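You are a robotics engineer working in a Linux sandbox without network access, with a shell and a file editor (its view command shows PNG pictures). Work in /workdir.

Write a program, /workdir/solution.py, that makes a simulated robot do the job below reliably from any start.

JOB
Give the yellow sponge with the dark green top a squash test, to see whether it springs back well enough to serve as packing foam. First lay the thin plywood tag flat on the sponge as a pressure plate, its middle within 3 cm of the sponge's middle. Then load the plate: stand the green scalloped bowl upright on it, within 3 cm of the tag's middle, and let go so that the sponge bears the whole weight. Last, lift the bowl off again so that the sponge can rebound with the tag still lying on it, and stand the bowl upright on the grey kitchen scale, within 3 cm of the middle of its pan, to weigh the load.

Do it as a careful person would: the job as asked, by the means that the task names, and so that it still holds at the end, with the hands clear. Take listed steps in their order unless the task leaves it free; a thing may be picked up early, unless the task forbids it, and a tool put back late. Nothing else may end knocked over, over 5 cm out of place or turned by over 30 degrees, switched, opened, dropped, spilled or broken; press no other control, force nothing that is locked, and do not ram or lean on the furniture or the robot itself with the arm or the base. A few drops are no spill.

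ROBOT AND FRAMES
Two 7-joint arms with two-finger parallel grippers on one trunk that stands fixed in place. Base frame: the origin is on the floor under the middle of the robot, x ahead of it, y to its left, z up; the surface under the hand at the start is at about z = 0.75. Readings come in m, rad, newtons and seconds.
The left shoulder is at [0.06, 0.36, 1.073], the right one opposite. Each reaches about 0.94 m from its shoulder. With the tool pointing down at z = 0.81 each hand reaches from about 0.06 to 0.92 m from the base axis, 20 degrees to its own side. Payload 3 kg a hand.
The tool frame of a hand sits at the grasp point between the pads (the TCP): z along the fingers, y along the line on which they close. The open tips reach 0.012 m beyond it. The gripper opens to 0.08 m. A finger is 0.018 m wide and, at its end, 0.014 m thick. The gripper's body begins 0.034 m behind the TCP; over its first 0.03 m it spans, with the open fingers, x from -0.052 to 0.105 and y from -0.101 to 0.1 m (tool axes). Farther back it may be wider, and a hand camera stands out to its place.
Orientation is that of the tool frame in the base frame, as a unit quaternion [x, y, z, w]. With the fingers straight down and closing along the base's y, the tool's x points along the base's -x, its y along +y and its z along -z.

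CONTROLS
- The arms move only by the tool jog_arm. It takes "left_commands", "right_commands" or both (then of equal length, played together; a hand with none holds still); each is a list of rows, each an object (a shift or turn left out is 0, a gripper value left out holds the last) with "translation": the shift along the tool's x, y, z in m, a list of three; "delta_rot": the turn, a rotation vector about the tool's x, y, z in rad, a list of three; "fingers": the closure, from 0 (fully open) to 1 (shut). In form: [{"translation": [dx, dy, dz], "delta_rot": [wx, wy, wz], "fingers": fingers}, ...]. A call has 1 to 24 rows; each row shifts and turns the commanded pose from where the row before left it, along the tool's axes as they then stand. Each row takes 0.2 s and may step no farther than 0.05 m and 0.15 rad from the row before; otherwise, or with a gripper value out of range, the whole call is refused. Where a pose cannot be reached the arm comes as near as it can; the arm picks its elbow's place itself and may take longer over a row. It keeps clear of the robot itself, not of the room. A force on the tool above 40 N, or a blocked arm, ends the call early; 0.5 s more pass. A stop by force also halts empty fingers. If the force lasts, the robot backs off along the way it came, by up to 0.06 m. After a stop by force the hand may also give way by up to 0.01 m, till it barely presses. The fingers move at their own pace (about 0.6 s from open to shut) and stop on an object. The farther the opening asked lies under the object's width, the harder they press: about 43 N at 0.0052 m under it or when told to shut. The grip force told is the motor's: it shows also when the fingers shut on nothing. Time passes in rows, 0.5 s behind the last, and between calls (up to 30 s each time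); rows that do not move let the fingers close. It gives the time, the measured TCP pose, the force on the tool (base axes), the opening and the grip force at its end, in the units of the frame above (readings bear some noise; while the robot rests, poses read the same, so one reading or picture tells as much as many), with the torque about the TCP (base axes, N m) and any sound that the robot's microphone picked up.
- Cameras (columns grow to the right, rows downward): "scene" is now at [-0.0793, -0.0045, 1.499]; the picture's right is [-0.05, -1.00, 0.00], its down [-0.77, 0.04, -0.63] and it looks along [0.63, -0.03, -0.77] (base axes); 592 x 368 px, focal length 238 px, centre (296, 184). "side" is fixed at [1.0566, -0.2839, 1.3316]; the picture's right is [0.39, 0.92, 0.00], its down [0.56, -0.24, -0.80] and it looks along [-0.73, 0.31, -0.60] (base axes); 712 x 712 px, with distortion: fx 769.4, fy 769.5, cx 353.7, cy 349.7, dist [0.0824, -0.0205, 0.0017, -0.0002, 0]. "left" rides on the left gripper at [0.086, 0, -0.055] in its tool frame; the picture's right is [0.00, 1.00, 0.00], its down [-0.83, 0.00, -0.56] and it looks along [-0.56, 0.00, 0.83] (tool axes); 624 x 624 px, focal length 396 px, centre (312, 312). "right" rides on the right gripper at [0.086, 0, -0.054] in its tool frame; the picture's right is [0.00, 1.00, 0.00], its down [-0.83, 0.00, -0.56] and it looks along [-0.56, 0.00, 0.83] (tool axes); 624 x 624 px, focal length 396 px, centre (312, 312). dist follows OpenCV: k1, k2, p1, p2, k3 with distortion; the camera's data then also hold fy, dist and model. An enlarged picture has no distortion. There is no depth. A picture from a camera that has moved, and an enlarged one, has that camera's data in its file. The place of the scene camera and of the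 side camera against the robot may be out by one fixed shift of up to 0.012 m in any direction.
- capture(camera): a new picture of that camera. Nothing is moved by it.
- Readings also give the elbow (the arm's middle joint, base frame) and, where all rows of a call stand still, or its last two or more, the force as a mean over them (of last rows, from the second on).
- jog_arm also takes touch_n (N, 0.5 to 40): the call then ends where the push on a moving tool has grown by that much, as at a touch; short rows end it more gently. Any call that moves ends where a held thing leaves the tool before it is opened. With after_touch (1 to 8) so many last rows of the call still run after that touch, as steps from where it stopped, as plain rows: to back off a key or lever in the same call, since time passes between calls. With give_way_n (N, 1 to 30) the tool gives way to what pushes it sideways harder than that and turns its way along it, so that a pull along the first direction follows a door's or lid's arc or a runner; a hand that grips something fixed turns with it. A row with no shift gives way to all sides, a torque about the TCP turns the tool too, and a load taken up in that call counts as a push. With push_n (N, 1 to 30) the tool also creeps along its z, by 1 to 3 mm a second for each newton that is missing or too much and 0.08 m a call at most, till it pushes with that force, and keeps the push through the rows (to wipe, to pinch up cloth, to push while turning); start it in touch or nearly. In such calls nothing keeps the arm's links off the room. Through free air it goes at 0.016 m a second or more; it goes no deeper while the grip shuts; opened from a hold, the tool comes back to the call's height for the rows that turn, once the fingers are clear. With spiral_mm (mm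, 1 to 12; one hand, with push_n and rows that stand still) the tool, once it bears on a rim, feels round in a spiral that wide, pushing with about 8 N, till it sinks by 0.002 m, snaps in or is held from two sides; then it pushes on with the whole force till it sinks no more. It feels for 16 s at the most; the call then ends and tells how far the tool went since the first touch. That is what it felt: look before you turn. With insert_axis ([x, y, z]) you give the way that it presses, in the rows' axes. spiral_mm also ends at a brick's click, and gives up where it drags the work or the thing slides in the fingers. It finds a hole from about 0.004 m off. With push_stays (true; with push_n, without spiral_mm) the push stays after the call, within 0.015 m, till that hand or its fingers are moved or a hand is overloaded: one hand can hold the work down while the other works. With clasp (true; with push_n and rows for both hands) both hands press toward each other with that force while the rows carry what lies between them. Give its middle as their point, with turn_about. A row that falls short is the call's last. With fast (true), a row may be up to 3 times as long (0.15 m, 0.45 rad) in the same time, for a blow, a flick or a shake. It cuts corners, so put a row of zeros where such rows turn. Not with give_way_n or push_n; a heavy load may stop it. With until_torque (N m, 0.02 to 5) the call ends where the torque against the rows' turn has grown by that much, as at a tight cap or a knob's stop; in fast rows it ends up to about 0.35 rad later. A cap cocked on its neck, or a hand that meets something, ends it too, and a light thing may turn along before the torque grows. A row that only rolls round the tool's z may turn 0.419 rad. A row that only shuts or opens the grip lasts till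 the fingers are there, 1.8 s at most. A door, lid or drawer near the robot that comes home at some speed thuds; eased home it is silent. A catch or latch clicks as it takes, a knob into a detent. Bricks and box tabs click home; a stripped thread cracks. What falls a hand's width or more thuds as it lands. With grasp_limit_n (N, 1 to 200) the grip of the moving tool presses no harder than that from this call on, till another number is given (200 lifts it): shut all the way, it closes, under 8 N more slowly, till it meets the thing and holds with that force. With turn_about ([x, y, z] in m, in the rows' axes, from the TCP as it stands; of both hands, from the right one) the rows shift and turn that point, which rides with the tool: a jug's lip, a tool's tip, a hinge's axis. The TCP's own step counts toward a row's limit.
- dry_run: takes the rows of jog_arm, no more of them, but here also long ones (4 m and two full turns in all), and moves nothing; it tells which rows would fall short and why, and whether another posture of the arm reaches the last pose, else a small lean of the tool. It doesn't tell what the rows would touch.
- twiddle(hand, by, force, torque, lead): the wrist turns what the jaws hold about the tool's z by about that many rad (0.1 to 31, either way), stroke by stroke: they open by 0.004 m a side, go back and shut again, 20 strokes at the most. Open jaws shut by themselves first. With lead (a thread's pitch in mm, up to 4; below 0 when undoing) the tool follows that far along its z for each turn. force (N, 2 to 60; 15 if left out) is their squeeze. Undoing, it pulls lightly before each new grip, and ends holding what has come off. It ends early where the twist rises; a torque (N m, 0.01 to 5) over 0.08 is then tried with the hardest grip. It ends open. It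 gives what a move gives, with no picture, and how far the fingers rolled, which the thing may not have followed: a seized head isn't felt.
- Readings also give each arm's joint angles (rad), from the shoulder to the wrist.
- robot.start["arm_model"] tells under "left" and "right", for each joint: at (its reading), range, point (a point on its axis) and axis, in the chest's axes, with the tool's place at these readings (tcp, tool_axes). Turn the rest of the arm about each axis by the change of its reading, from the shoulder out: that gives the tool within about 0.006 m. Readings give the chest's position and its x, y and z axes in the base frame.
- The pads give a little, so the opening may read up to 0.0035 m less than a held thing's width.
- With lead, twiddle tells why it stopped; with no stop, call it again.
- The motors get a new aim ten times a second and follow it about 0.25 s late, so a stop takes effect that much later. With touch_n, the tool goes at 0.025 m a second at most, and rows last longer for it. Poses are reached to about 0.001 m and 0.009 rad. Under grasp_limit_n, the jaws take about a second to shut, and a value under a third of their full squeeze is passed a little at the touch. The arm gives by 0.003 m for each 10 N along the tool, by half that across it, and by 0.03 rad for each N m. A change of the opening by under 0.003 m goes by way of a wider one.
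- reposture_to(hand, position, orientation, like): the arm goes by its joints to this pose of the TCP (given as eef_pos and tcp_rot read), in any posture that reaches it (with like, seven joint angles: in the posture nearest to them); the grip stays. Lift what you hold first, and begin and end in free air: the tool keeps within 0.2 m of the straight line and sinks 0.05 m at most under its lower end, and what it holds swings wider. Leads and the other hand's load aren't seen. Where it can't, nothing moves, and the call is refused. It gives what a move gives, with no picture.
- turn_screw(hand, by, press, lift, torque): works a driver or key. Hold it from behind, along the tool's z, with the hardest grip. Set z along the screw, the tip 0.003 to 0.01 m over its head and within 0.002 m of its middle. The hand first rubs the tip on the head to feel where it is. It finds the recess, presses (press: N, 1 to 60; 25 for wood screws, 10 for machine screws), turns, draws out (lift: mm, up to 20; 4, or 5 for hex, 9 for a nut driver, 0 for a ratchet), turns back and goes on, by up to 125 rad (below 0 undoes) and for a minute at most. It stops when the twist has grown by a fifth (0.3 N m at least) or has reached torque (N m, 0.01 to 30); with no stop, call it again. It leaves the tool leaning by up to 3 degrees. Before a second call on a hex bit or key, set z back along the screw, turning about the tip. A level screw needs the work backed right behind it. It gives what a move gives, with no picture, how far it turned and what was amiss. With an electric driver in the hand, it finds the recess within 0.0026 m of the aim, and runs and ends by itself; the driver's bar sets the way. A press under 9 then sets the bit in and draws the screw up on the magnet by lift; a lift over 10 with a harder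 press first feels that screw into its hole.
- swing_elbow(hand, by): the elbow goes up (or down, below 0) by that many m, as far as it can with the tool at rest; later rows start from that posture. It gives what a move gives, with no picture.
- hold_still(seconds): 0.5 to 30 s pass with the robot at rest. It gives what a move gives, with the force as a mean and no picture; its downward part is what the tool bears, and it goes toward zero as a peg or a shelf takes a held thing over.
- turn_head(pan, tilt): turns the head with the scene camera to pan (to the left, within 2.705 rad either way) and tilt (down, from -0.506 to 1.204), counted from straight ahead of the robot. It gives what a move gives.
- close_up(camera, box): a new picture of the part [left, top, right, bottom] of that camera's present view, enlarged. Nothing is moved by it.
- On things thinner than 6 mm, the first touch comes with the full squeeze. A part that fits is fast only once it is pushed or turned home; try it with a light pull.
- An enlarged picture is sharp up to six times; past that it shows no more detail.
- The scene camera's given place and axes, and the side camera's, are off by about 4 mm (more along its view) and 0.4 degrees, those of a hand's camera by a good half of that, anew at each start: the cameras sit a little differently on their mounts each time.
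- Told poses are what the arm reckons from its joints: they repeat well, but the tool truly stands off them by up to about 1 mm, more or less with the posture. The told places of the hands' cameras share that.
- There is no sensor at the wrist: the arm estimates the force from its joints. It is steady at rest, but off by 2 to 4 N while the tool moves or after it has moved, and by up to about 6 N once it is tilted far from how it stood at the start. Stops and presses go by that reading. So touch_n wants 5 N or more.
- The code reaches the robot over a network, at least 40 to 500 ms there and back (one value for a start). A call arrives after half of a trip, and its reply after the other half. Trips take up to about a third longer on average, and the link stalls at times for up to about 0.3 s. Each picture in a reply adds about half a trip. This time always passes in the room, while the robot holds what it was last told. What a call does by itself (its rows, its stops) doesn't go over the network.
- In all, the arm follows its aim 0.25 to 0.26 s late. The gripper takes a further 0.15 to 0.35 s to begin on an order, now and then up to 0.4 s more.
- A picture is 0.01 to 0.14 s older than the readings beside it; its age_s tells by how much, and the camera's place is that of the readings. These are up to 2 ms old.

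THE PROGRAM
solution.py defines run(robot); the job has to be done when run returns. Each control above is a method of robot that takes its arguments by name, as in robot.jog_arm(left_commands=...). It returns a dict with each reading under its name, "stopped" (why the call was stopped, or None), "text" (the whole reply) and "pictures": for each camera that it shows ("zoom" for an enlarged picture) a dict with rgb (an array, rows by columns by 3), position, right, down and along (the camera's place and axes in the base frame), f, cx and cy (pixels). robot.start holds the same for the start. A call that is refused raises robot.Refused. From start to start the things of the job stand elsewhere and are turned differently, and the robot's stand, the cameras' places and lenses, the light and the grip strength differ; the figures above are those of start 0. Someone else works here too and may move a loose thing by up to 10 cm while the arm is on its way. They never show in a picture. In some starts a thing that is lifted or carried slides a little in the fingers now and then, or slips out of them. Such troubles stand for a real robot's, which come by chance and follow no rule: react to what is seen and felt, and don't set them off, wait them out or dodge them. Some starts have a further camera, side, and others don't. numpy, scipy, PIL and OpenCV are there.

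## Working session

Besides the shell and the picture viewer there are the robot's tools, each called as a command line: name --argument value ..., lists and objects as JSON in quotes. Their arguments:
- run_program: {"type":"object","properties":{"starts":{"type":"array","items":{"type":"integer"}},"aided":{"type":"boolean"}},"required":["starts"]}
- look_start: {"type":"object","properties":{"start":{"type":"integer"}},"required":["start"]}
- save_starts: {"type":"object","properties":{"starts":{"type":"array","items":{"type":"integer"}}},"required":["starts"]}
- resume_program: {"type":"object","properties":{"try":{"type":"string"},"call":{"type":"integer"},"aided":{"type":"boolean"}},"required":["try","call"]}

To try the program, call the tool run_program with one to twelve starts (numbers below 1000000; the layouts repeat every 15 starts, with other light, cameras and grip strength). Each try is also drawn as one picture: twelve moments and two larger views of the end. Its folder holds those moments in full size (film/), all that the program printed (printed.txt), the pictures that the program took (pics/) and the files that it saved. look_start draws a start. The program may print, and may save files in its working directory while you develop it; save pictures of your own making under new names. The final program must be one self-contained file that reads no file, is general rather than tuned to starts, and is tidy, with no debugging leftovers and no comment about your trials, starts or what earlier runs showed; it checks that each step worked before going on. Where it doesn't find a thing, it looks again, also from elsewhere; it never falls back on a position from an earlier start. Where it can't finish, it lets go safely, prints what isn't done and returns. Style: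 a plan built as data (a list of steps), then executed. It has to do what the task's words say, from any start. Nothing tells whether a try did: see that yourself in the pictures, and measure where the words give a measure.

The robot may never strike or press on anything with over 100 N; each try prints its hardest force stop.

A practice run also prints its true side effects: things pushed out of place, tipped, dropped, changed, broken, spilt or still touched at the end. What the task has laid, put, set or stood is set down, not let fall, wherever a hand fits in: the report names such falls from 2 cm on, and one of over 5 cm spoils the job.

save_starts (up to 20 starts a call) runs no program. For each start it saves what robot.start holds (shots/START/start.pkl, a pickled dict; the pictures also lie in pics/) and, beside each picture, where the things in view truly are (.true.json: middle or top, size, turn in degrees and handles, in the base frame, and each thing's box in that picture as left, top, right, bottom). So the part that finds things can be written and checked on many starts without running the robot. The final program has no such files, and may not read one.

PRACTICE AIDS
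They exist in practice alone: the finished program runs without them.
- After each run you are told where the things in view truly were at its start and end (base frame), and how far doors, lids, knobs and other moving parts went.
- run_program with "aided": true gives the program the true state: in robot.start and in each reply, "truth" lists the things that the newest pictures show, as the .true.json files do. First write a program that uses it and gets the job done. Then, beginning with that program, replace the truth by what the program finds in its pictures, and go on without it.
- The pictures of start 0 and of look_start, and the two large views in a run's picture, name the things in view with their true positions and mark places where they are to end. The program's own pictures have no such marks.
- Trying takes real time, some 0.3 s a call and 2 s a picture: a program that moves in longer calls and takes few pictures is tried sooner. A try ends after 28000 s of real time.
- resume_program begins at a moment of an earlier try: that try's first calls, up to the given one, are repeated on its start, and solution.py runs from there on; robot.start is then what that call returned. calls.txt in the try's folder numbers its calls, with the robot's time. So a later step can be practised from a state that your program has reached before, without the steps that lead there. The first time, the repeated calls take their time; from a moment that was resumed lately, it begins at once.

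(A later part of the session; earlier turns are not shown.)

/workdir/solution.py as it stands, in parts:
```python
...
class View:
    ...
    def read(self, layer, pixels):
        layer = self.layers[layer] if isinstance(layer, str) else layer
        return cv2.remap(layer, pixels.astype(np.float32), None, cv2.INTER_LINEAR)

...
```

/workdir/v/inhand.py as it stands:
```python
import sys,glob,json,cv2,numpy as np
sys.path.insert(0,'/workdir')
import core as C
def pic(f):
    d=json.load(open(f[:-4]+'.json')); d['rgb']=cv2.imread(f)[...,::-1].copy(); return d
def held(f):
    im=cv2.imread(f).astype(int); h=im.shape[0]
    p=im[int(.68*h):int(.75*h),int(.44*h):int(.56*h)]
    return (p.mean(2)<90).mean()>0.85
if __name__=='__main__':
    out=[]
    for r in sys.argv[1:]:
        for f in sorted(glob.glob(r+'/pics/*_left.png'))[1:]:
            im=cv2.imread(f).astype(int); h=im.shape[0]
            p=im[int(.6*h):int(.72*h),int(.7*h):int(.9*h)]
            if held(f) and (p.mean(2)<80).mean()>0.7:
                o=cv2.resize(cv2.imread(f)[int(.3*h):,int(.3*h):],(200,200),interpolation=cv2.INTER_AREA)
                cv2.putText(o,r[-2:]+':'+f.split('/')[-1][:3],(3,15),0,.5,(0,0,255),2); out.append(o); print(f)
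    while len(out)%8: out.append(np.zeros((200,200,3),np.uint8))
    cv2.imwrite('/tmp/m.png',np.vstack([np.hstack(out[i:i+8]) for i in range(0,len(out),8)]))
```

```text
truly, at the start (base frame, m): plywood gift tag middle [0.347, 0.015, 0.751], turned 90.0 degrees; sponge middle [0.393, -0.148, 0.766]; green scalloped bowl middle [0.553, 0.218, 0.775], turned 4.0 degrees; kitchen scale pan top [0.618, -0.15, 0.768], turned -90.0 degrees; glue remover spray trigger middle [0.343, -0.33, 0.93], turned to -0.0 degrees (shut 0.0, open 20.0); glue remover spray middle [0.37, -0.315, 0.862], turned 30.0 degrees; kitchen scale tare button middle [0.514, -0.205, 0.769], slid to -0.0 (shut 0.0, open 0.002); kitchen scale middle [0.6, -0.15, 0.759], turned -90.0 degrees; toggles drawer middle [0.389, -0.449, 0.884], slid to 0.0 (shut 0.0, open 0.11); measuring jug middle [0.65, -0.39, 0.822], turned -70.0 degrees; beaded wire bangle middle [0.43, 0.24, 0.753], turned 90.0 degrees; pink bead strand middle [0.573, 0.332, 0.759]; wood beads drawer middle [0.389, -0.449, 0.828], slid to 0.0 (shut 0.0, open 0.11); green bead strand middle [0.746, -0.183, 0.758]; green bead strand middle [0.757, -0.199, 0.756]; jewellery box lid middle [0.405, 0.41, 0.806], turned to -0.0 degrees (shut 0.0, open 100.0)
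truly, at the end (base frame, m): plywood gift tag middle [0.395, -0.149, 0.784], turned 131.0 degrees; sponge middle [0.393, -0.148, 0.766]; green scalloped bowl middle [0.621, -0.151, 0.793], turned -15.0 degrees; kitchen scale pan top [0.618, -0.15, 0.768], turned -90.0 degrees; glue remover spray trigger middle [0.343, -0.33, 0.93], turned to -0.0 degrees (shut 0.0, open 20.0); toggles drawer middle [0.389, -0.449, 0.884], slid to 0.0 (shut 0.0, open 0.11); steel hoops drawer middle [0.389, -0.556, 0.884], slid to 0.0 (shut 0.0, open 0.11); wood beads drawer middle [0.389, -0.449, 0.828], slid to 0.0 (shut 0.0, open 0.11); jewellery box lid middle [0.405, 0.41, 0.806], turned to -0.0 degrees (shut 0.0, open 100.0); brass wire drawer middle [0.389, -0.556, 0.828], slid to 0.0 (shut 0.0, open 0.11); glue remover spray middle [0.37, -0.315, 0.862], turned 30.0 degrees; star charms drawer middle [0.389, -0.664, 0.884], slid to 0.0 (shut 0.0, open 0.11); findings chest middle [0.385, -0.61, 0.837], turned 90.0 degrees; repairs drawer middle [0.389, -0.449, 0.772], slid to 0.0 (shut 0.0, open 0.11); walnut jewellery box middle [0.405, 0.41, 0.775], turned 90.0 degrees; measuring jug middle [0.65, -0.39, 0.822], turned -70.0 degrees
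truly, parts that move: glue remover spray trigger turns from 0 (shut) to 20 (open) degrees: -0 at the start, -0 to -0 on the way, -0 at the end; kitchen scale tare button slides from 0 (shut) to 2 (open) mm: -0 at the start, -0 to -0 on the way, -0 at the end; toggles drawer slides from 0 (shut) to 110 (open) mm: 0 at the start, 0 to 0 on the way, 0 at the end; wood beads drawer slides from 0 (shut) to 110 (open) mm: 0 at the start, 0 to 0 on the way, 0 at the end; jewellery box lid turns from 0 (shut) to 100 (open) degrees: -0 at the start, -0 to -0 on the way, -0 at the end; steel hoops drawer slides from 0 (shut) to 110 (open) mm: 0 at the start, 0 to 0 on the way, 0 at the end; brass wire drawer slides from 0 (shut) to 110 (open) mm: 0 at the start, 0 to 0 on the way, 0 at the end; repairs drawer slides from 0 (shut) to 110 (open) mm: 0 at the start, 0 to 0 on the way, 0 at the end
done: find the four things
done: lay the tag on the sponge
done: stand the bowl on the tag
done: let the sponge bear the bowl
done: stand the bowl on the scale
done: see that the tag still lies on the sponge
done: take the hands clear

start 13360: the program ran to its end; ended at 89 s after 66 calls; force stops 0; side effects: none; picture: runs/059_start13360/film.png
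truly, at the start (base frame, m): plywood gift tag middle [0.488, 0.076, 0.751], turned 90.0 degrees; sponge middle [0.466, -0.088, 0.766]; green scalloped bowl middle [0.665, 0.195, 0.775], turned 119.0 degrees; kitchen scale pan top [0.668, -0.1, 0.768], turned -90.0 degrees; glue remover spray trigger middle [0.393, -0.28, 0.93], turned to -0.0 degrees (shut 0.0, open 20.0); glue remover spray middle [0.42, -0.265, 0.862], turned 30.0 degrees; wood beads drawer middle [0.439, -0.399, 0.828], slid to 0.0 (shut 0.0, open 0.11); kitchen scale tare button middle [0.564, -0.155, 0.769], slid to -0.0 (shut 0.0, open 0.002); measuring jug middle [0.7, -0.34, 0.822], turned -70.0 degrees; repairs drawer middle [0.439, -0.399, 0.772], slid to 0.0 (shut 0.0, open 0.11); pink bead strand middle [0.623, 0.382, 0.759]; jewellery box lid middle [0.455, 0.46, 0.806], turned to -0.0 degrees (shut 0.0, open 100.0); beaded wire bangle middle [0.48, 0.29, 0.753], turned 90.0 degrees; kitchen scale middle [0.65, -0.1, 0.759], turned -90.0 degrees; walnut jewellery box middle [0.455, 0.46, 0.775], turned 90.0 degrees; ash gem box middle [0.711, 0.46, 0.769], turned 91.0 degrees
truly, at the end (base frame, m): plywood gift tag middle [0.464, -0.091, 0.784], turned 21.0 degrees; sponge middle [0.466, -0.088, 0.766]; green scalloped bowl middle [0.671, -0.099, 0.793], turned 135.0 degrees; kitchen scale pan top [0.668, -0.1, 0.768], turned -90.0 degrees; glue remover spray trigger middle [0.393, -0.28, 0.93], turned to -0.0 degrees (shut 0.0, open 20.0); wood beads drawer middle [0.439, -0.399, 0.828], slid to 0.0 (shut 0.0, open 0.11); findings chest middle [0.435, -0.56, 0.837], turned 90.0 degrees; jewellery box lid middle [0.455, 0.46, 0.806], turned to -0.0 degrees (shut 0.0, open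 100.0); glue remover spray middle [0.42, -0.265, 0.862], turned 30.0 degrees; repairs drawer middle [0.439, -0.399, 0.772], slid to 0.0 (shut 0.0, open 0.11); walnut jewellery box middle [0.455, 0.46, 0.775], turned 90.0 degrees; beaded wire bangle middle [0.48, 0.29, 0.753], turned 90.0 degrees; measuring jug middle [0.7, -0.34, 0.822], turned -70.0 degrees; pink bead strand middle [0.623, 0.382, 0.759]; blue bead strand middle [0.631, 0.527, 0.76]; beaded wire bangle middle [0.65, -0.5, 0.753], turned 90.0 degrees
truly, parts that move: glue remover spray trigger turns from 0 (shut) to 20 (open) degrees: -0 at the start, -0 to -0 on the way, -0 at the end; wood beads drawer slides from 0 (shut) to 110 (open) mm: 0 at the start, 0 to 0 on the way, 0 at the end; kitchen scale tare button slides from 0 (shut) to 2 (open) mm: -0 at the start, -0 to -0 on the way, -0 at the end; repairs drawer slides from 0 (shut) to 110 (open) mm: 0 at the start, 0 to 0 on the way, 0 at the end; jewellery box lid turns from 0 (shut) to 100 (open) degrees: -0 at the start, -0 to -0 on the way, -0 at the end; brass wire drawer slides from 0 (shut) to 110 (open) mm: 0 at the start, 0 to 0 on the way, 0 at the end; tags drawer slides from 0 (shut) to 110 (open) mm: 0 at the start, 0 to 0 on the way, 0 at the end
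done: find the four things
done: lay the tag on the sponge
done: stand the bowl on the tag
done: let the sponge bear the bowl
done: stand the bowl on the scale
done: see that the tag still lies on the sponge
done: take the hands clear

start 13421: the program ran to its end; ended at 106 s after 66 calls; force stops 0; side effects: none; picture: runs/059_start13421/film.png
truly, at the start (base frame, m): plywood gift tag middle [0.336, 0.13, 0.751], turned 90.0 degrees; sponge middle [0.381, -0.14, 0.766]; green scalloped bowl middle [0.573, 0.135, 0.775], turned -78.0 degrees; kitchen scale pan top [0.618, -0.15, 0.768], turned -90.0 degrees; measuring jug middle [0.65, -0.39, 0.822], turned -70.0 degrees; glue remover spray trigger middle [0.344, -0.33, 0.93], turned to -0.0 degrees (shut 0.0, open 20.0); toggles drawer middle [0.389, -0.449, 0.884], slid to 0.0 (shut 0.0, open 0.11); beaded wire bangle middle [0.43, 0.24, 0.753], turned 90.0 degrees; kitchen scale tare button middle [0.514, -0.205, 0.769], slid to -0.0 (shut 0.0, open 0.002); glue remover spray middle [0.37, -0.315, 0.862], turned 30.0 degrees; kitchen scale middle [0.6, -0.15, 0.759], turned -90.0 degrees; green bead strand middle [0.746, -0.182, 0.758]; green bead strand middle [0.757, -0.199, 0.756]; pink bead strand middle [0.573, 0.332, 0.759]; wood beads drawer middle [0.389, -0.449, 0.828], slid to 0.0 (shut 0.0, open 0.11); jewellery box lid middle [0.405, 0.41, 0.806], turned to -0.0 degrees (shut 0.0, open 100.0)
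truly, at the end (base frame, m): plywood gift tag middle [0.383, -0.14, 0.784], turned 13.0 degrees; sponge middle [0.381, -0.14, 0.766]; green scalloped bowl middle [0.617, -0.153, 0.793], turned -90.0 degrees; kitchen scale pan top [0.618, -0.15, 0.768], turned -90.0 degrees; toggles drawer middle [0.389, -0.449, 0.884], slid to 0.0 (shut 0.0, open 0.11); glue remover spray trigger middle [0.344, -0.33, 0.93], turned to -0.0 degrees (shut 0.0, open 20.0); steel hoops drawer middle [0.389, -0.556, 0.884], slid to 0.0 (shut 0.0, open 0.11); wood beads drawer middle [0.389, -0.449, 0.828], slid to 0.0 (shut 0.0, open 0.11); jewellery box lid middle [0.405, 0.41, 0.806], turned to -0.0 degrees (shut 0.0, open 100.0); glue remover spray middle [0.37, -0.315, 0.862], turned 30.0 degrees; star charms drawer middle [0.389, -0.664, 0.884], slid to 0.0 (shut 0.0, open 0.11); findings chest middle [0.385, -0.61, 0.837], turned 90.0 degrees; repairs drawer middle [0.389, -0.449, 0.772], slid to 0.0 (shut 0.0, open 0.11); measuring jug middle [0.65, -0.39, 0.822], turned -70.0 degrees; walnut jewellery box middle [0.405, 0.41, 0.775], turned 90.0 degrees; blue bead strand middle [0.581, 0.477, 0.76]
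truly, parts that move: glue remover spray trigger turns from 0 (shut) to 20 (open) degrees: -0 at the start, -0 to -0 on the way, -0 at the end; toggles drawer slides from 0 (shut) to 110 (open) mm: 0 at the start, 0 to 0 on the way, 0 at the end; kitchen scale tare button slides from 0 (shut) to 2 (open) mm: -0 at the start, -0 to -0 on the way, -0 at the end; wood beads drawer slides from 0 (shut) to 110 (open) mm: 0 at the start, 0 to 0 on the way, 0 at the end; jewellery box lid turns from 0 (shut) to 100 (open) degrees: -0 at the start, -0 to -0 on the way, -0 at the end; cleaner lid turns from 0 (shut) to 102 (open) degrees: -0 at the start, -0 to -0 on the way, -0 at the end; repairs drawer slides from 0 (shut) to 110 (open) mm: 0 at the start, 0 to 0 on the way, 0 at the end; brass wire drawer slides from 0 (shut) to 110 (open) mm: 0 at the start, 0 to 0 on the way, 0 at the end
done: find the four things
done: lay the tag on the sponge
done: stand the bowl on the tag
done: let the sponge bear the bowl
done: stand the bowl on the scale
done: see that the tag still lies on the sponge
done: take the hands clear

start 13482: the program ran to its end; ended at 109 s after 77 calls; force stops 0; side effects: none; picture: runs/059_start13482/film.png
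truly, at the start (base frame, m): plywood gift tag middle [0.577, 0.077, 0.751], turned 90.0 degrees; sponge middle [0.406, -0.134, 0.766]; green scalloped bowl middle [0.595, 0.199, 0.775], turned -105.0 degrees; kitchen scale pan top [0.618, -0.15, 0.768], turned -90.0 degrees; measuring jug middle [0.65, -0.39, 0.822], turned -70.0 degrees; pink bead strand middle [0.573, 0.332, 0.759]; kitchen scale tare button middle [0.514, -0.205, 0.769], slid to -0.0 (shut 0.0, open 0.002); beaded wire bangle middle [0.43, 0.24, 0.753], turned 90.0 degrees; kitchen scale middle [0.6, -0.15, 0.759], turned -90.0 degrees; glue remover spray trigger middle [0.343, -0.33, 0.93], turned to -0.0 degrees (shut 0.0, open 20.0); glue remover spray middle [0.37, -0.315, 0.862], turned 30.0 degrees; green bead strand middle [0.746, -0.183, 0.758]; ash gem box middle [0.661, 0.41, 0.769], turned 91.0 degrees; green bead strand middle [0.757, -0.199, 0.756]; jewellery box lid middle [0.405, 0.41, 0.806], turned to -0.0 degrees (shut 0.0, open 100.0); walnut jewellery box middle [0.405, 0.41, 0.775], turned 90.0 degrees
truly, at the end (base frame, m): plywood gift tag middle [0.41, -0.134, 0.784], turned 61.0 degrees; sponge middle [0.406, -0.134, 0.766]; green scalloped bowl middle [0.62, -0.151, 0.793], turned -120.0 degrees; kitchen scale pan top [0.618, -0.15, 0.768], turned -90.0 degrees; glue remover spray trigger middle [0.343, -0.33, 0.93], turned to -0.0 degrees (shut 0.0, open 20.0); toggles drawer middle [0.389, -0.449, 0.884], slid to 0.0 (shut 0.0, open 0.11); steel hoops drawer middle [0.389, -0.556, 0.884], slid to 0.0 (shut 0.0, open 0.11); jewellery box lid middle [0.405, 0.41, 0.806], turned to -0.0 degrees (shut 0.0, open 100.0); glue remover spray middle [0.37, -0.315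, 0.862], turned 30.0 degrees; star charms drawer middle [0.389, -0.664, 0.884], slid to 0.0 (shut 0.0, open 0.11); findings chest middle [0.385, -0.61, 0.837], turned 90.0 degrees; measuring jug middle [0.65, -0.39, 0.822], turned -70.0 degrees; walnut jewellery box middle [0.405, 0.41, 0.775], turned 90.0 degrees; blue bead strand middle [0.581, 0.477, 0.76]; pink bead strand middle [0.573, 0.332, 0.759]; shallow gift box lid middle [0.38, 0.63, 0.782], turned 96.0 degrees
truly, parts that move: kitchen scale tare button slides from 0 (shut) to 2 (open) mm: -0 at the start, -0 to -0 on the way, -0 at the end; glue remover spray trigger turns from 0 (shut) to 20 (open) degrees: -0 at the start, -0 to -0 on the way, -0 at the end; jewellery box lid turns from 0 (shut) to 100 (open) degrees: -0 at the start, -0 to -0 on the way, -0 at the end; cleaner lid turns from 0 (shut) to 102 (open) degrees: -0 at the start, -0 to -0 on the way, -0 at the end; repairs drawer slides from 0 (shut) to 110 (open) mm: 0 at the start, 0 to 0 on the way, 0 at the end; toggles drawer slides from 0 (shut) to 110 (open) mm: 0 at the start, 0 to 0 on the way, 0 at the end; wood beads drawer slides from 0 (shut) to 110 (open) mm: 0 at the start, 0 to 0 on the way, 0 at the end; tags drawer slides from 0 (shut) to 110 (open) mm: 0 at the start, 0 to 0 on the way, 0 at the end
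done: find the four things
done: lay the tag on the sponge
done: stand the bowl on the tag
done: let the sponge bear the bowl
done: stand the bowl on the scale
done: see that the tag still lies on the sponge
done: take the hands clear

start 13543: the program ran to its end; ended at 106 s after 65 calls; force stops 0; side effects: none; picture: runs/059_start13543/film.png
truly, at the start (base frame, m): plywood gift tag middle [0.486, 0.07, 0.751], turned 90.0 degrees; sponge middle [0.388, 0.009, 0.766]; green scalloped bowl middle [0.656, 0.207, 0.775], turned -139.0 degrees; kitchen scale pan top [0.668, -0.1, 0.768], turned -90.0 degrees; glue remover spray trigger middle [0.393, -0.28, 0.93], turned to -0.0 degrees (shut 0.0, open 20.0); glue remover spray middle [0.42, -0.265, 0.862], turned 30.0 degrees; kitchen scale tare button middle [0.564, -0.155, 0.769], slid to -0.0 (shut 0.0, open 0.002); toggles drawer middle [0.439, -0.399, 0.884], slid to 0.0 (shut 0.0, open 0.11); beaded wire bangle middle [0.48, 0.29, 0.753], turned 90.0 degrees; wood beads drawer middle [0.439, -0.399, 0.828], slid to 0.0 (shut 0.0, open 0.11); pink bead strand middle [0.623, 0.382, 0.759]; kitchen scale middle [0.65, -0.1, 0.759], turned -90.0 degrees; jewellery box lid middle [0.455, 0.46, 0.806], turned to -0.0 degrees (shut 0.0, open 100.0); repairs drawer middle [0.439, -0.399, 0.772], slid to 0.0 (shut 0.0, open 0.11); measuring jug middle [0.7, -0.34, 0.822], turned -70.0 degrees; walnut jewellery box middle [0.455, 0.46, 0.775], turned 90.0 degrees
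truly, at the end (base frame, m): plywood gift tag middle [0.389, 0.011, 0.784], turned 124.0 degrees; sponge middle [0.388, 0.009, 0.766]; green scalloped bowl middle [0.67, -0.098, 0.793], turned -136.0 degrees; kitchen scale pan top [0.668, -0.1, 0.768], turned -90.0 degrees; toggles drawer middle [0.439, -0.399, 0.884], slid to 0.0 (shut 0.0, open 0.11); steel hoops drawer middle [0.439, -0.506, 0.884], slid to 0.0 (shut 0.0, open 0.11); glue remover spray trigger middle [0.393, -0.28, 0.93], turned to -0.0 degrees (shut 0.0, open 20.0); wood beads drawer middle [0.439, -0.399, 0.828], slid to 0.0 (shut 0.0, open 0.11); brass wire drawer middle [0.439, -0.506, 0.828], slid to 0.0 (shut 0.0, open 0.11); findings chest middle [0.435, -0.56, 0.837], turned 90.0 degrees; jewellery box lid middle [0.455, 0.46, 0.806], turned to -0.0 degrees (shut 0.0, open 100.0); glue remover spray middle [0.42, -0.265, 0.862], turned 30.0 degrees; repairs drawer middle [0.439, -0.399, 0.772], slid to 0.0 (shut 0.0, open 0.11); tags drawer middle [0.439, -0.506, 0.772], slid to 0.0 (shut 0.0, open 0.11); walnut jewellery box middle [0.455, 0.46, 0.775], turned 90.0 degrees; measuring jug middle [0.7, -0.34, 0.822], turned -70.0 degrees
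truly, parts that move: glue remover spray trigger turns from 0 (shut) to 20 (open) degrees: -0 at the start, -0 to -0 on the way, -0 at the end; kitchen scale tare button slides from 0 (shut) to 2 (open) mm: -0 at the start, -0 to -0 on the way, -0 at the end; toggles drawer slides from 0 (shut) to 110 (open) mm: 0 at the start, 0 to 0 on the way, 0 at the end; wood beads drawer slides from 0 (shut) to 110 (open) mm: 0 at the start, 0 to 0 on the way, 0 at the end; jewellery box lid turns from 0 (shut) to 100 (open) degrees: -0 at the start, -0 to -0 on the way, -0 at the end; repairs drawer slides from 0 (shut) to 110 (open) mm: 0 at the start, 0 to 0 on the way, 0 at the end; steel hoops drawer slides from 0 (shut) to 110 (open) mm: 0 at the start, 0 to 0 on the way, 0 at the end; brass wire drawer slides from 0 (shut) to 110 (open) mm: 0 at the start, 0 to 0 on the way, 0 at the end
done: find the four things
done: lay the tag on the sponge
done: stand the bowl on the tag
done: let the sponge bear the bowl
done: stand the bowl on the scale
done: see that the tag still lies on the sponge
done: take the hands clear

start 13604: the program ran to its end; ended at 158 s after 123 calls; force stops 0; side effects: none; picture: runs/059_start13604/film.png
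truly, at the start (base frame, m): plywood gift tag middle [0.33, 0.236, 0.751], turned 90.0 degrees; sponge middle [0.358, -0.113, 0.766]; green scalloped bowl middle [0.585, 0.178, 0.775], turned 62.0 degrees; kitchen scale pan top [0.618, -0.15, 0.768], turned -90.0 degrees; kitchen scale tare button middle [0.514, -0.205, 0.769], slid to -0.0 (shut 0.0, open 0.002); kitchen scale middle [0.6, -0.15, 0.759], turned -90.0 degrees; glue remover spray trigger middle [0.343, -0.33, 0.93], turned to -0.0 degrees (shut 0.0, open 20.0); glue remover spray middle [0.37, -0.315, 0.862], turned 30.0 degrees; measuring jug middle [0.65, -0.39, 0.822], turned -70.0 degrees; green bead strand middle [0.746, -0.183, 0.758]; jewellery box lid middle [0.405, 0.41, 0.806], turned to -0.0 degrees (shut 0.0, open 100.0); toggles drawer middle [0.389, -0.449, 0.884], slid to 0.0 (shut 0.0, open 0.11); beaded wire bangle middle [0.43, 0.24, 0.753], turned 90.0 degrees; green bead strand middle [0.757, -0.199, 0.756]; peach bead strand middle [0.756, -0.102, 0.759]; peach bead strand middle [0.758, -0.092, 0.757]
truly, at the end (base frame, m): plywood gift tag middle [0.36, -0.112, 0.784], turned 130.0 degrees; sponge middle [0.358, -0.113, 0.766]; green scalloped bowl middle [0.62, -0.152, 0.793], turned 46.0 degrees; kitchen scale pan top [0.618, -0.15, 0.768], turned -90.0 degrees; glue remover spray trigger middle [0.343, -0.33, 0.93], turned to -0.0 degrees (shut 0.0, open 20.0); toggles drawer middle [0.389, -0.449, 0.884], slid to 0.0 (shut 0.0, open 0.11); steel hoops drawer middle [0.389, -0.556, 0.884], slid to 0.0 (shut 0.0, open 0.11); wood beads drawer middle [0.389, -0.449, 0.828], slid to 0.0 (shut 0.0, open 0.11); jewellery box lid middle [0.405, 0.41, 0.806], turned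 to -0.0 degrees (shut 0.0, open 100.0); brass wire drawer middle [0.389, -0.556, 0.828], slid to 0.0 (shut 0.0, open 0.11); glue remover spray middle [0.37, -0.315, 0.862], turned 30.0 degrees; star charms drawer middle [0.389, -0.664, 0.884], slid to 0.0 (shut 0.0, open 0.11); findings chest middle [0.385, -0.61, 0.837], turned 90.0 degrees; repairs drawer middle [0.389, -0.449, 0.772], slid to 0.0 (shut 0.0, open 0.11); measuring jug middle [0.65, -0.39, 0.822], turned -70.0 degrees; walnut jewellery box middle [0.405, 0.41, 0.775], turned 90.0 degrees
truly, parts that move: kitchen scale tare button slides from 0 (shut) to 2 (open) mm: -0 at the start, -0 to -0 on the way, -0 at the end; glue remover spray trigger turns from 0 (shut) to 20 (open) degrees: -0 at the start, -0 to -0 on the way, -0 at the end; jewellery box lid turns from 0 (shut) to 100 (open) degrees: -0 at the start, -0 to -0 on the way, -0 at the end; toggles drawer slides from 0 (shut) to 110 (open) mm: 0 at the start, 0 to 0 on the way, 0 at the end; steel hoops drawer slides from 0 (shut) to 110 (open) mm: 0 at the start, 0 to 0 on the way, 0 at the end; wood beads drawer slides from 0 (shut) to 110 (open) mm: 0 at the start, 0 to 0 on the way, 0 at the end; brass wire drawer slides from 0 (shut) to 110 (open) mm: 0 at the start, 0 to 0 on the way, 0 at the end; star charms drawer slides from 0 (shut) to 110 (open) mm: 0 at the start, 0 to 0 on the way, 0 at the end
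done: find the four things
setback: the tag slipped out of the fingers
setback: stopped in row 1 (left hand): the held thing left the tool; the commanded pose is now the measured one
setback: the tag slipped out of the fingers
setback: the tag slipped out of the fingers
done: lay the tag on the sponge
done: stand the bowl on the tag
done: let the sponge bear the bowl
done: stand the bowl on the scale
done: see that the tag still lies on the sponge
done: take the hands clear
```

```bash
cd /workdir && python v/mid.py runs/059_start* && cp /tmp/m.png /tmp/mid.png
```

```text
059_start12933 bowl-tag 2.3 mm z 0.785 tilt 2 | 059_start12994 bowl-tag 3.8 mm z 0.787 tilt 1 | 059_start13055 bowl-tag 2.8 mm z 0.785 tilt 0 | 059_start13116 bowl-tag 4.0 mm z 0.784 tilt 1 | 059_start13177 bowl-tag 3.9 mm z 0.784 tilt 2 | 059_start13238 bowl-tag 5.8 mm z 0.786 tilt 1 | 059_start13299 bowl-tag 2.7 mm z 0.783 tilt 1 | 059_start13360 bowl-tag 5.4 mm z 0.780 tilt 2 | 059_start13421 bowl-tag 4.6 mm z 0.785 tilt 1 | 059_start13482 bowl-tag 3.7 mm z 0.784 tilt 1 | 059_start13543 bowl-tag 2.7 mm z 0.784 tilt 1 | 059_start13604 bowl-tag 1.8 mm z 0.781 tilt 2 | 
```

View /tmp/mid.png

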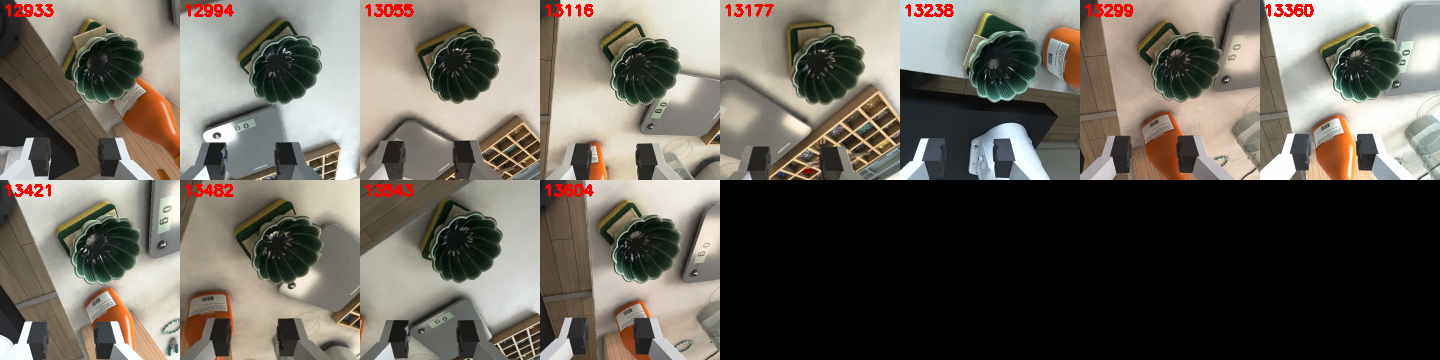

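View /workdir/runs/059_start13604/film.png

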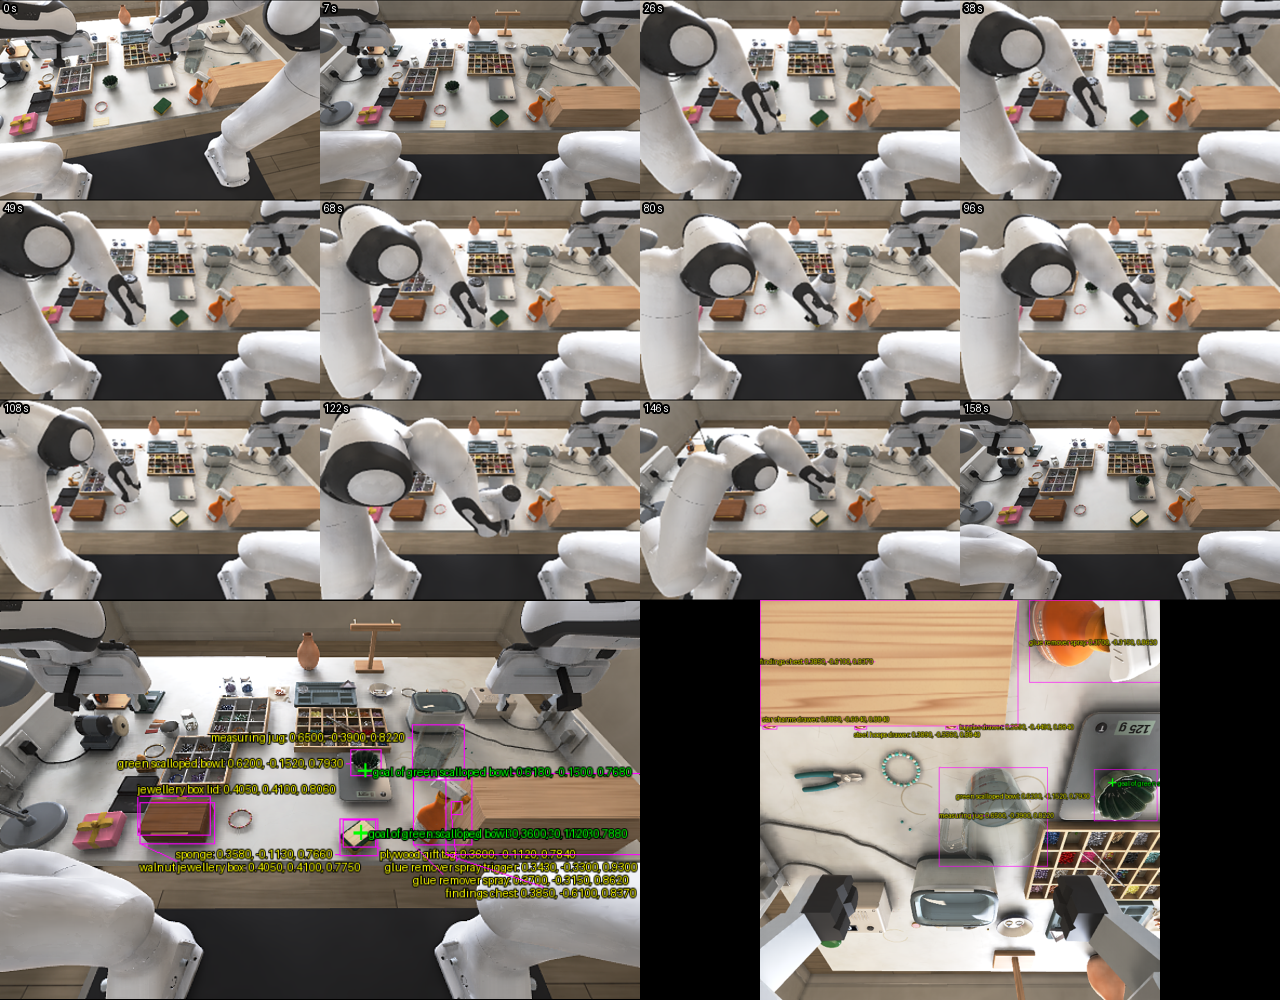

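```bash
cd /workdir && cmp solution.py solution_v10.py.txt && wc -l solution.py && grep -n -E "open\(|imread|imwrite|pickle|truth|print\(|#" solution.py | grep -v -- "-----"; python - <<'E'
import ast,re,collections
src=open('solution.py').read(); t=ast.parse(src)
words=collections.Counter(re.findall(r'[A-Za-z_]\w*',src))
names=[n.name for n in ast.walk(t) if isinstance(n,(ast.FunctionDef,ast.ClassDef))]
names+=[x.id for n in t.body if isinstance(n,ast.Assign) for x in n.targets if isinstance(x,ast.Name)]
names+=[a.asname or a.name for n in t.body if isinstance(n,(ast.Import,ast.ImportFrom)) for a in n.names]
print('unused:',[n for n in names if words[n]<2], 'longest line',max(map(len,src.splitlines())))
E
```

```text
1392 solution.py
1365:        print("setback:", reason)
1383:            print("done:", step.title)
1391:        print("not done:", "; ".join(step.title for step in PLAN[index:]
unused: [] longest line 115
```

run_program --starts '[13665,13726,13787,13848,13909,13970,14031,14092,14153,14214,14275,14336]'

```text
start 13665: the program ran to its end; ended at 88 s after 66 calls; force stops 0; side effects: none; picture: runs/060_start13665/film.png
truly, at the start (base frame, m): plywood gift tag middle [0.337, 0.135, 0.751], turned 90.0 degrees; sponge middle [0.413, -0.09, 0.766]; green scalloped bowl middle [0.571, 0.037, 0.775], turned 13.0 degrees; kitchen scale pan top [0.618, -0.15, 0.768], turned -90.0 degrees; kitchen scale tare button middle [0.514, -0.205, 0.769], slid to -0.0 (shut 0.0, open 0.002); glue remover spray trigger middle [0.344, -0.33, 0.93], turned to -0.0 degrees (shut 0.0, open 20.0); glue remover spray middle [0.37, -0.315, 0.862], turned 30.0 degrees; pink bead strand middle [0.573, 0.332, 0.759]; kitchen scale middle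 [0.6, -0.15, 0.759], turned -90.0 degrees; ash gem box middle [0.661, 0.41, 0.769], turned 91.0 degrees; measuring jug middle [0.65, -0.39, 0.822], turned -70.0 degrees; toggles drawer middle [0.389, -0.449, 0.884], slid to 0.0 (shut 0.0, open 0.11); amber bead strand middle [0.834, 0.312, 0.76]; blue bead strand middle [0.581, 0.477, 0.76]; beaded wire bangle middle [0.43, 0.24, 0.753], turned 90.0 degrees; wood beads drawer middle [0.389, -0.449, 0.828], slid to 0.0 (shut 0.0, open 0.11)
truly, at the end (base frame, m): plywood gift tag middle [0.411, -0.092, 0.784], turned 62.0 degrees; sponge middle [0.414, -0.091, 0.766]; green scalloped bowl middle [0.626, -0.151, 0.793], turned 16.0 degrees; kitchen scale pan top [0.618, -0.15, 0.768], turned -90.0 degrees; glue remover spray trigger middle [0.344, -0.33, 0.93], turned to -0.0 degrees (shut 0.0, open 20.0); toggles drawer middle [0.389, -0.449, 0.884], slid to 0.0 (shut 0.0, open 0.11); steel hoops drawer middle [0.389, -0.556, 0.884], slid to 0.0 (shut 0.0, open 0.11); wood beads drawer middle [0.389, -0.449, 0.828], slid to 0.0 (shut 0.0, open 0.11); jewellery box lid middle [0.405, 0.41, 0.806], turned to -0.0 degrees (shut 0.0, open 100.0); glue remover spray middle [0.37, -0.315, 0.862], turned 30.0 degrees; star charms drawer middle [0.389, -0.664, 0.884], slid to 0.0 (shut 0.0, open 0.11); findings chest middle [0.385, -0.61, 0.837], turned 90.0 degrees; repairs drawer middle [0.389, -0.449, 0.772], slid to 0.0 (shut 0.0, open 0.11); measuring jug middle [0.65, -0.39, 0.822], turned -70.0 degrees; walnut jewellery box middle [0.405, 0.41, 0.775], turned 90.0 degrees; blue bead strand middle [0.581, 0.477, 0.76]
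truly, parts that move: kitchen scale tare button slides from 0 (shut) to 2 (open) mm: -0 at the start, -0 to -0 on the way, -0 at the end; glue remover spray trigger turns from 0 (shut) to 20 (open) degrees: -0 at the start, -0 to -0 on the way, -0 at the end; toggles drawer slides from 0 (shut) to 110 (open) mm: 0 at the start, 0 to 0 on the way, 0 at the end; wood beads drawer slides from 0 (shut) to 110 (open) mm: 0 at the start, 0 to 0 on the way, 0 at the end; jewellery box lid turns from 0 (shut) to 100 (open) degrees: -0 at the start, -0 to -0 on the way, -0 at the end; repairs drawer slides from 0 (shut) to 110 (open) mm: 0 at the start, 0 to 0 on the way, 0 at the end; tweezer arm turns from 0 (shut) to 8 (open) degrees: -0 at the start, -0 to -0 on the way, -0 at the end; steel hoops drawer slides from 0 (shut) to 110 (open) mm: 0 at the start, 0 to 0 on the way, 0 at the end
done: find the four things
done: lay the tag on the sponge
done: stand the bowl on the tag
done: let the sponge bear the bowl
done: stand the bowl on the scale
done: see that the tag still lies on the sponge
done: take the hands clear

start 13726: the program ran to its end; ended at 137 s after 76 calls; force stops 0; side effects: none; picture: runs/060_start13726/film.png
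truly, at the start (base frame, m): plywood gift tag middle [0.525, 0.193, 0.751], turned 90.0 degrees; sponge middle [0.425, 0.135, 0.766]; green scalloped bowl middle [0.639, 0.225, 0.775], turned -177.0 degrees; kitchen scale pan top [0.568, -0.1, 0.768], turned -90.0 degrees; measuring jug middle [0.6, -0.34, 0.822], turned -70.0 degrees; jewellery box lid middle [0.355, 0.46, 0.806], turned to -0.0 degrees (shut 0.0, open 100.0); green bead strand middle [0.696, -0.133, 0.758]; green bead strand middle [0.707, -0.149, 0.756]; pink bead strand middle [0.523, 0.382, 0.759]; peach bead strand middle [0.706, -0.052, 0.759]; kitchen scale middle [0.55, -0.1, 0.759], turned -90.0 degrees; peach bead strand middle [0.708, -0.042, 0.757]; beaded wire bangle middle [0.38, 0.29, 0.753], turned 90.0 degrees; walnut jewellery box middle [0.355, 0.46, 0.775], turned 90.0 degrees; tweezer arm middle [0.793, -0.041, 0.78], turned to -0.0 degrees (shut 0.0, open 8.0); peach bead strand middle [0.713, -0.035, 0.757]
truly, at the end (base frame, m): plywood gift tag middle [0.426, 0.136, 0.784], turned 95.0 degrees; sponge middle [0.425, 0.135, 0.766]; green scalloped bowl middle [0.564, -0.097, 0.793], turned -167.0 degrees; kitchen scale pan top [0.568, -0.1, 0.768], turned -90.0 degrees; toggles drawer middle [0.339, -0.399, 0.884], slid to 0.0 (shut 0.0, open 0.11); steel hoops drawer middle [0.339, -0.506, 0.884], slid to 0.0 (shut 0.0, open 0.11); glue remover spray trigger middle [0.293, -0.28, 0.93], turned to -0.0 degrees (shut 0.0, open 20.0); star charms drawer middle [0.339, -0.614, 0.884], slid to 0.0 (shut 0.0, open 0.11); wood beads drawer middle [0.339, -0.399, 0.828], slid to 0.0 (shut 0.0, open 0.11); brass wire drawer middle [0.339, -0.506, 0.828], slid to 0.0 (shut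 0.0, open 0.11); findings chest middle [0.335, -0.56, 0.837], turned 90.0 degrees; jewellery box lid middle [0.355, 0.46, 0.806], turned to -0.0 degrees (shut 0.0, open 100.0); measuring jug middle [0.6, -0.34, 0.822], turned -70.0 degrees; waxed cord drawer middle [0.339, -0.614, 0.828], slid to 0.0 (shut 0.0, open 0.11); glue remover spray middle [0.32, -0.265, 0.862], turned 30.0 degrees; repairs drawer middle [0.339, -0.399, 0.772], slid to 0.0 (shut 0.0, open 0.11)
truly, parts that move: jewellery box lid turns from 0 (shut) to 100 (open) degrees: -0 at the start, -0 to -0 on the way, -0 at the end; tweezer arm turns from 0 (shut) to 8 (open) degrees: -0 at the start, -0 to -0 on the way, -0 at the end; toggles drawer slides from 0 (shut) to 110 (open) mm: 0 at the start, 0 to 0 on the way, 0 at the end; steel hoops drawer slides from 0 (shut) to 110 (open) mm: 0 at the start, 0 to 0 on the way, 0 at the end; glue remover spray trigger turns from 0 (shut) to 20 (open) degrees: -0 at the start, -0 to -0 on the way, -0 at the end; star charms drawer slides from 0 (shut) to 110 (open) mm: 0 at the start, 0 to 0 on the way, 0 at the end; wood beads drawer slides from 0 (shut) to 110 (open) mm: 0 at the start, 0 to 0 on the way, 0 at the end; brass wire drawer slides from 0 (shut) to 110 (open) mm: 0 at the start, 0 to 0 on the way, 0 at the end
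done: find the four things
done: lay the tag on the sponge
done: stand the bowl on the tag
done: let the sponge bear the bowl
done: stand the bowl on the scale
done: see that the tag still lies on the sponge
done: take the hands clear

start 13787: the program ran to its end; ended at 100 s after 72 calls; force stops 0; side effects: none; picture: runs/060_start13787/film.png
truly, at the start (base frame, m): plywood gift tag middle [0.525, 0.049, 0.751], turned 90.0 degrees; sponge middle [0.376, 0.085, 0.766]; green scalloped bowl middle [0.623, 0.219, 0.775], turned 18.0 degrees; kitchen scale pan top [0.618, -0.1, 0.768], turned -90.0 degrees; kitchen scale tare button middle [0.514, -0.155, 0.769], slid to -0.0 (shut 0.0, open 0.002); kitchen scale middle [0.6, -0.1, 0.759], turned -90.0 degrees; glue remover spray trigger middle [0.344, -0.28, 0.93], turned to -0.0 degrees (shut 0.0, open 20.0); glue remover spray middle [0.37, -0.265, 0.862], turned 30.0 degrees; pink bead strand middle [0.573, 0.382, 0.759]; beaded wire bangle middle [0.43, 0.29, 0.753], turned 90.0 degrees; measuring jug middle [0.65, -0.34, 0.822], turned -70.0 degrees; jewellery box lid middle [0.405, 0.46, 0.806], turned to -0.0 degrees (shut 0.0, open 100.0); ash gem box middle [0.661, 0.46, 0.769], turned 91.0 degrees; green bead strand middle [0.746, -0.132, 0.758]; green bead strand middle [0.757, -0.149, 0.756]; peach bead strand middle [0.756, -0.052, 0.759]
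truly, at the end (base frame, m): plywood gift tag middle [0.375, 0.085, 0.784], turned 89.0 degrees; sponge middle [0.376, 0.085, 0.766]; green scalloped bowl middle [0.62, -0.101, 0.793], turned 21.0 degrees; kitchen scale pan top [0.618, -0.1, 0.768], turned -90.0 degrees; toggles drawer middle [0.389, -0.399, 0.884], slid to 0.0 (shut 0.0, open 0.11); steel hoops drawer middle [0.389, -0.506, 0.884], slid to 0.0 (shut 0.0, open 0.11); glue remover spray trigger middle [0.344, -0.28, 0.93], turned to -0.0 degrees (shut 0.0, open 20.0); star charms drawer middle [0.389, -0.614, 0.884], slid to 0.0 (shut 0.0, open 0.11); wood beads drawer middle [0.389, -0.399, 0.828], slid to 0.0 (shut 0.0, open 0.11); findings chest middle [0.385, -0.56, 0.837], turned 90.0 degrees; jewellery box lid middle [0.405, 0.46, 0.806], turned to -0.0 degrees (shut 0.0, open 100.0); glue remover spray middle [0.37, -0.265, 0.862], turned 30.0 degrees; repairs drawer middle [0.389, -0.399, 0.772], slid to 0.0 (shut 0.0, open 0.11); walnut jewellery box middle [0.405, 0.46, 0.775], turned 90.0 degrees; measuring jug middle [0.65, -0.34, 0.822], turned -70.0 degrees; pink bead strand middle [0.573, 0.382, 0.759]
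truly, parts that move: kitchen scale tare button slides from 0 (shut) to 2 (open) mm: -0 at the start, -0 to -0 on the way, -0 at the end; glue remover spray trigger turns from 0 (shut) to 20 (open) degrees: -0 at the start, -0 to -0 on the way, -0 at the end; jewellery box lid turns from 0 (shut) to 100 (open) degrees: -0 at the start, -0 to -0 on the way, -0 at the end; wood beads drawer slides from 0 (shut) to 110 (open) mm: 0 at the start, 0 to 0 on the way, 0 at the end; repairs drawer slides from 0 (shut) to 110 (open) mm: 0 at the start, 0 to 0 on the way, 0 at the end; toggles drawer slides from 0 (shut) to 110 (open) mm: 0 at the start, 0 to 0 on the way, 0 at the end; steel hoops drawer slides from 0 (shut) to 110 (open) mm: 0 at the start, 0 to 0 on the way, 0 at the end; star charms drawer slides from 0 (shut) to 110 (open) mm: 0 at the start, 0 to 0 on the way, 0 at the end
done: find the four things
done: lay the tag on the sponge
setback: the bowl has moved
done: stand the bowl on the tag
done: let the sponge bear the bowl
done: stand the bowl on the scale
done: see that the tag still lies on the sponge
done: take the hands clear

start 13848: the program ran to its end; ended at 86 s after 65 calls; force stops 0; side effects: none; picture: runs/060_start13848/film.png
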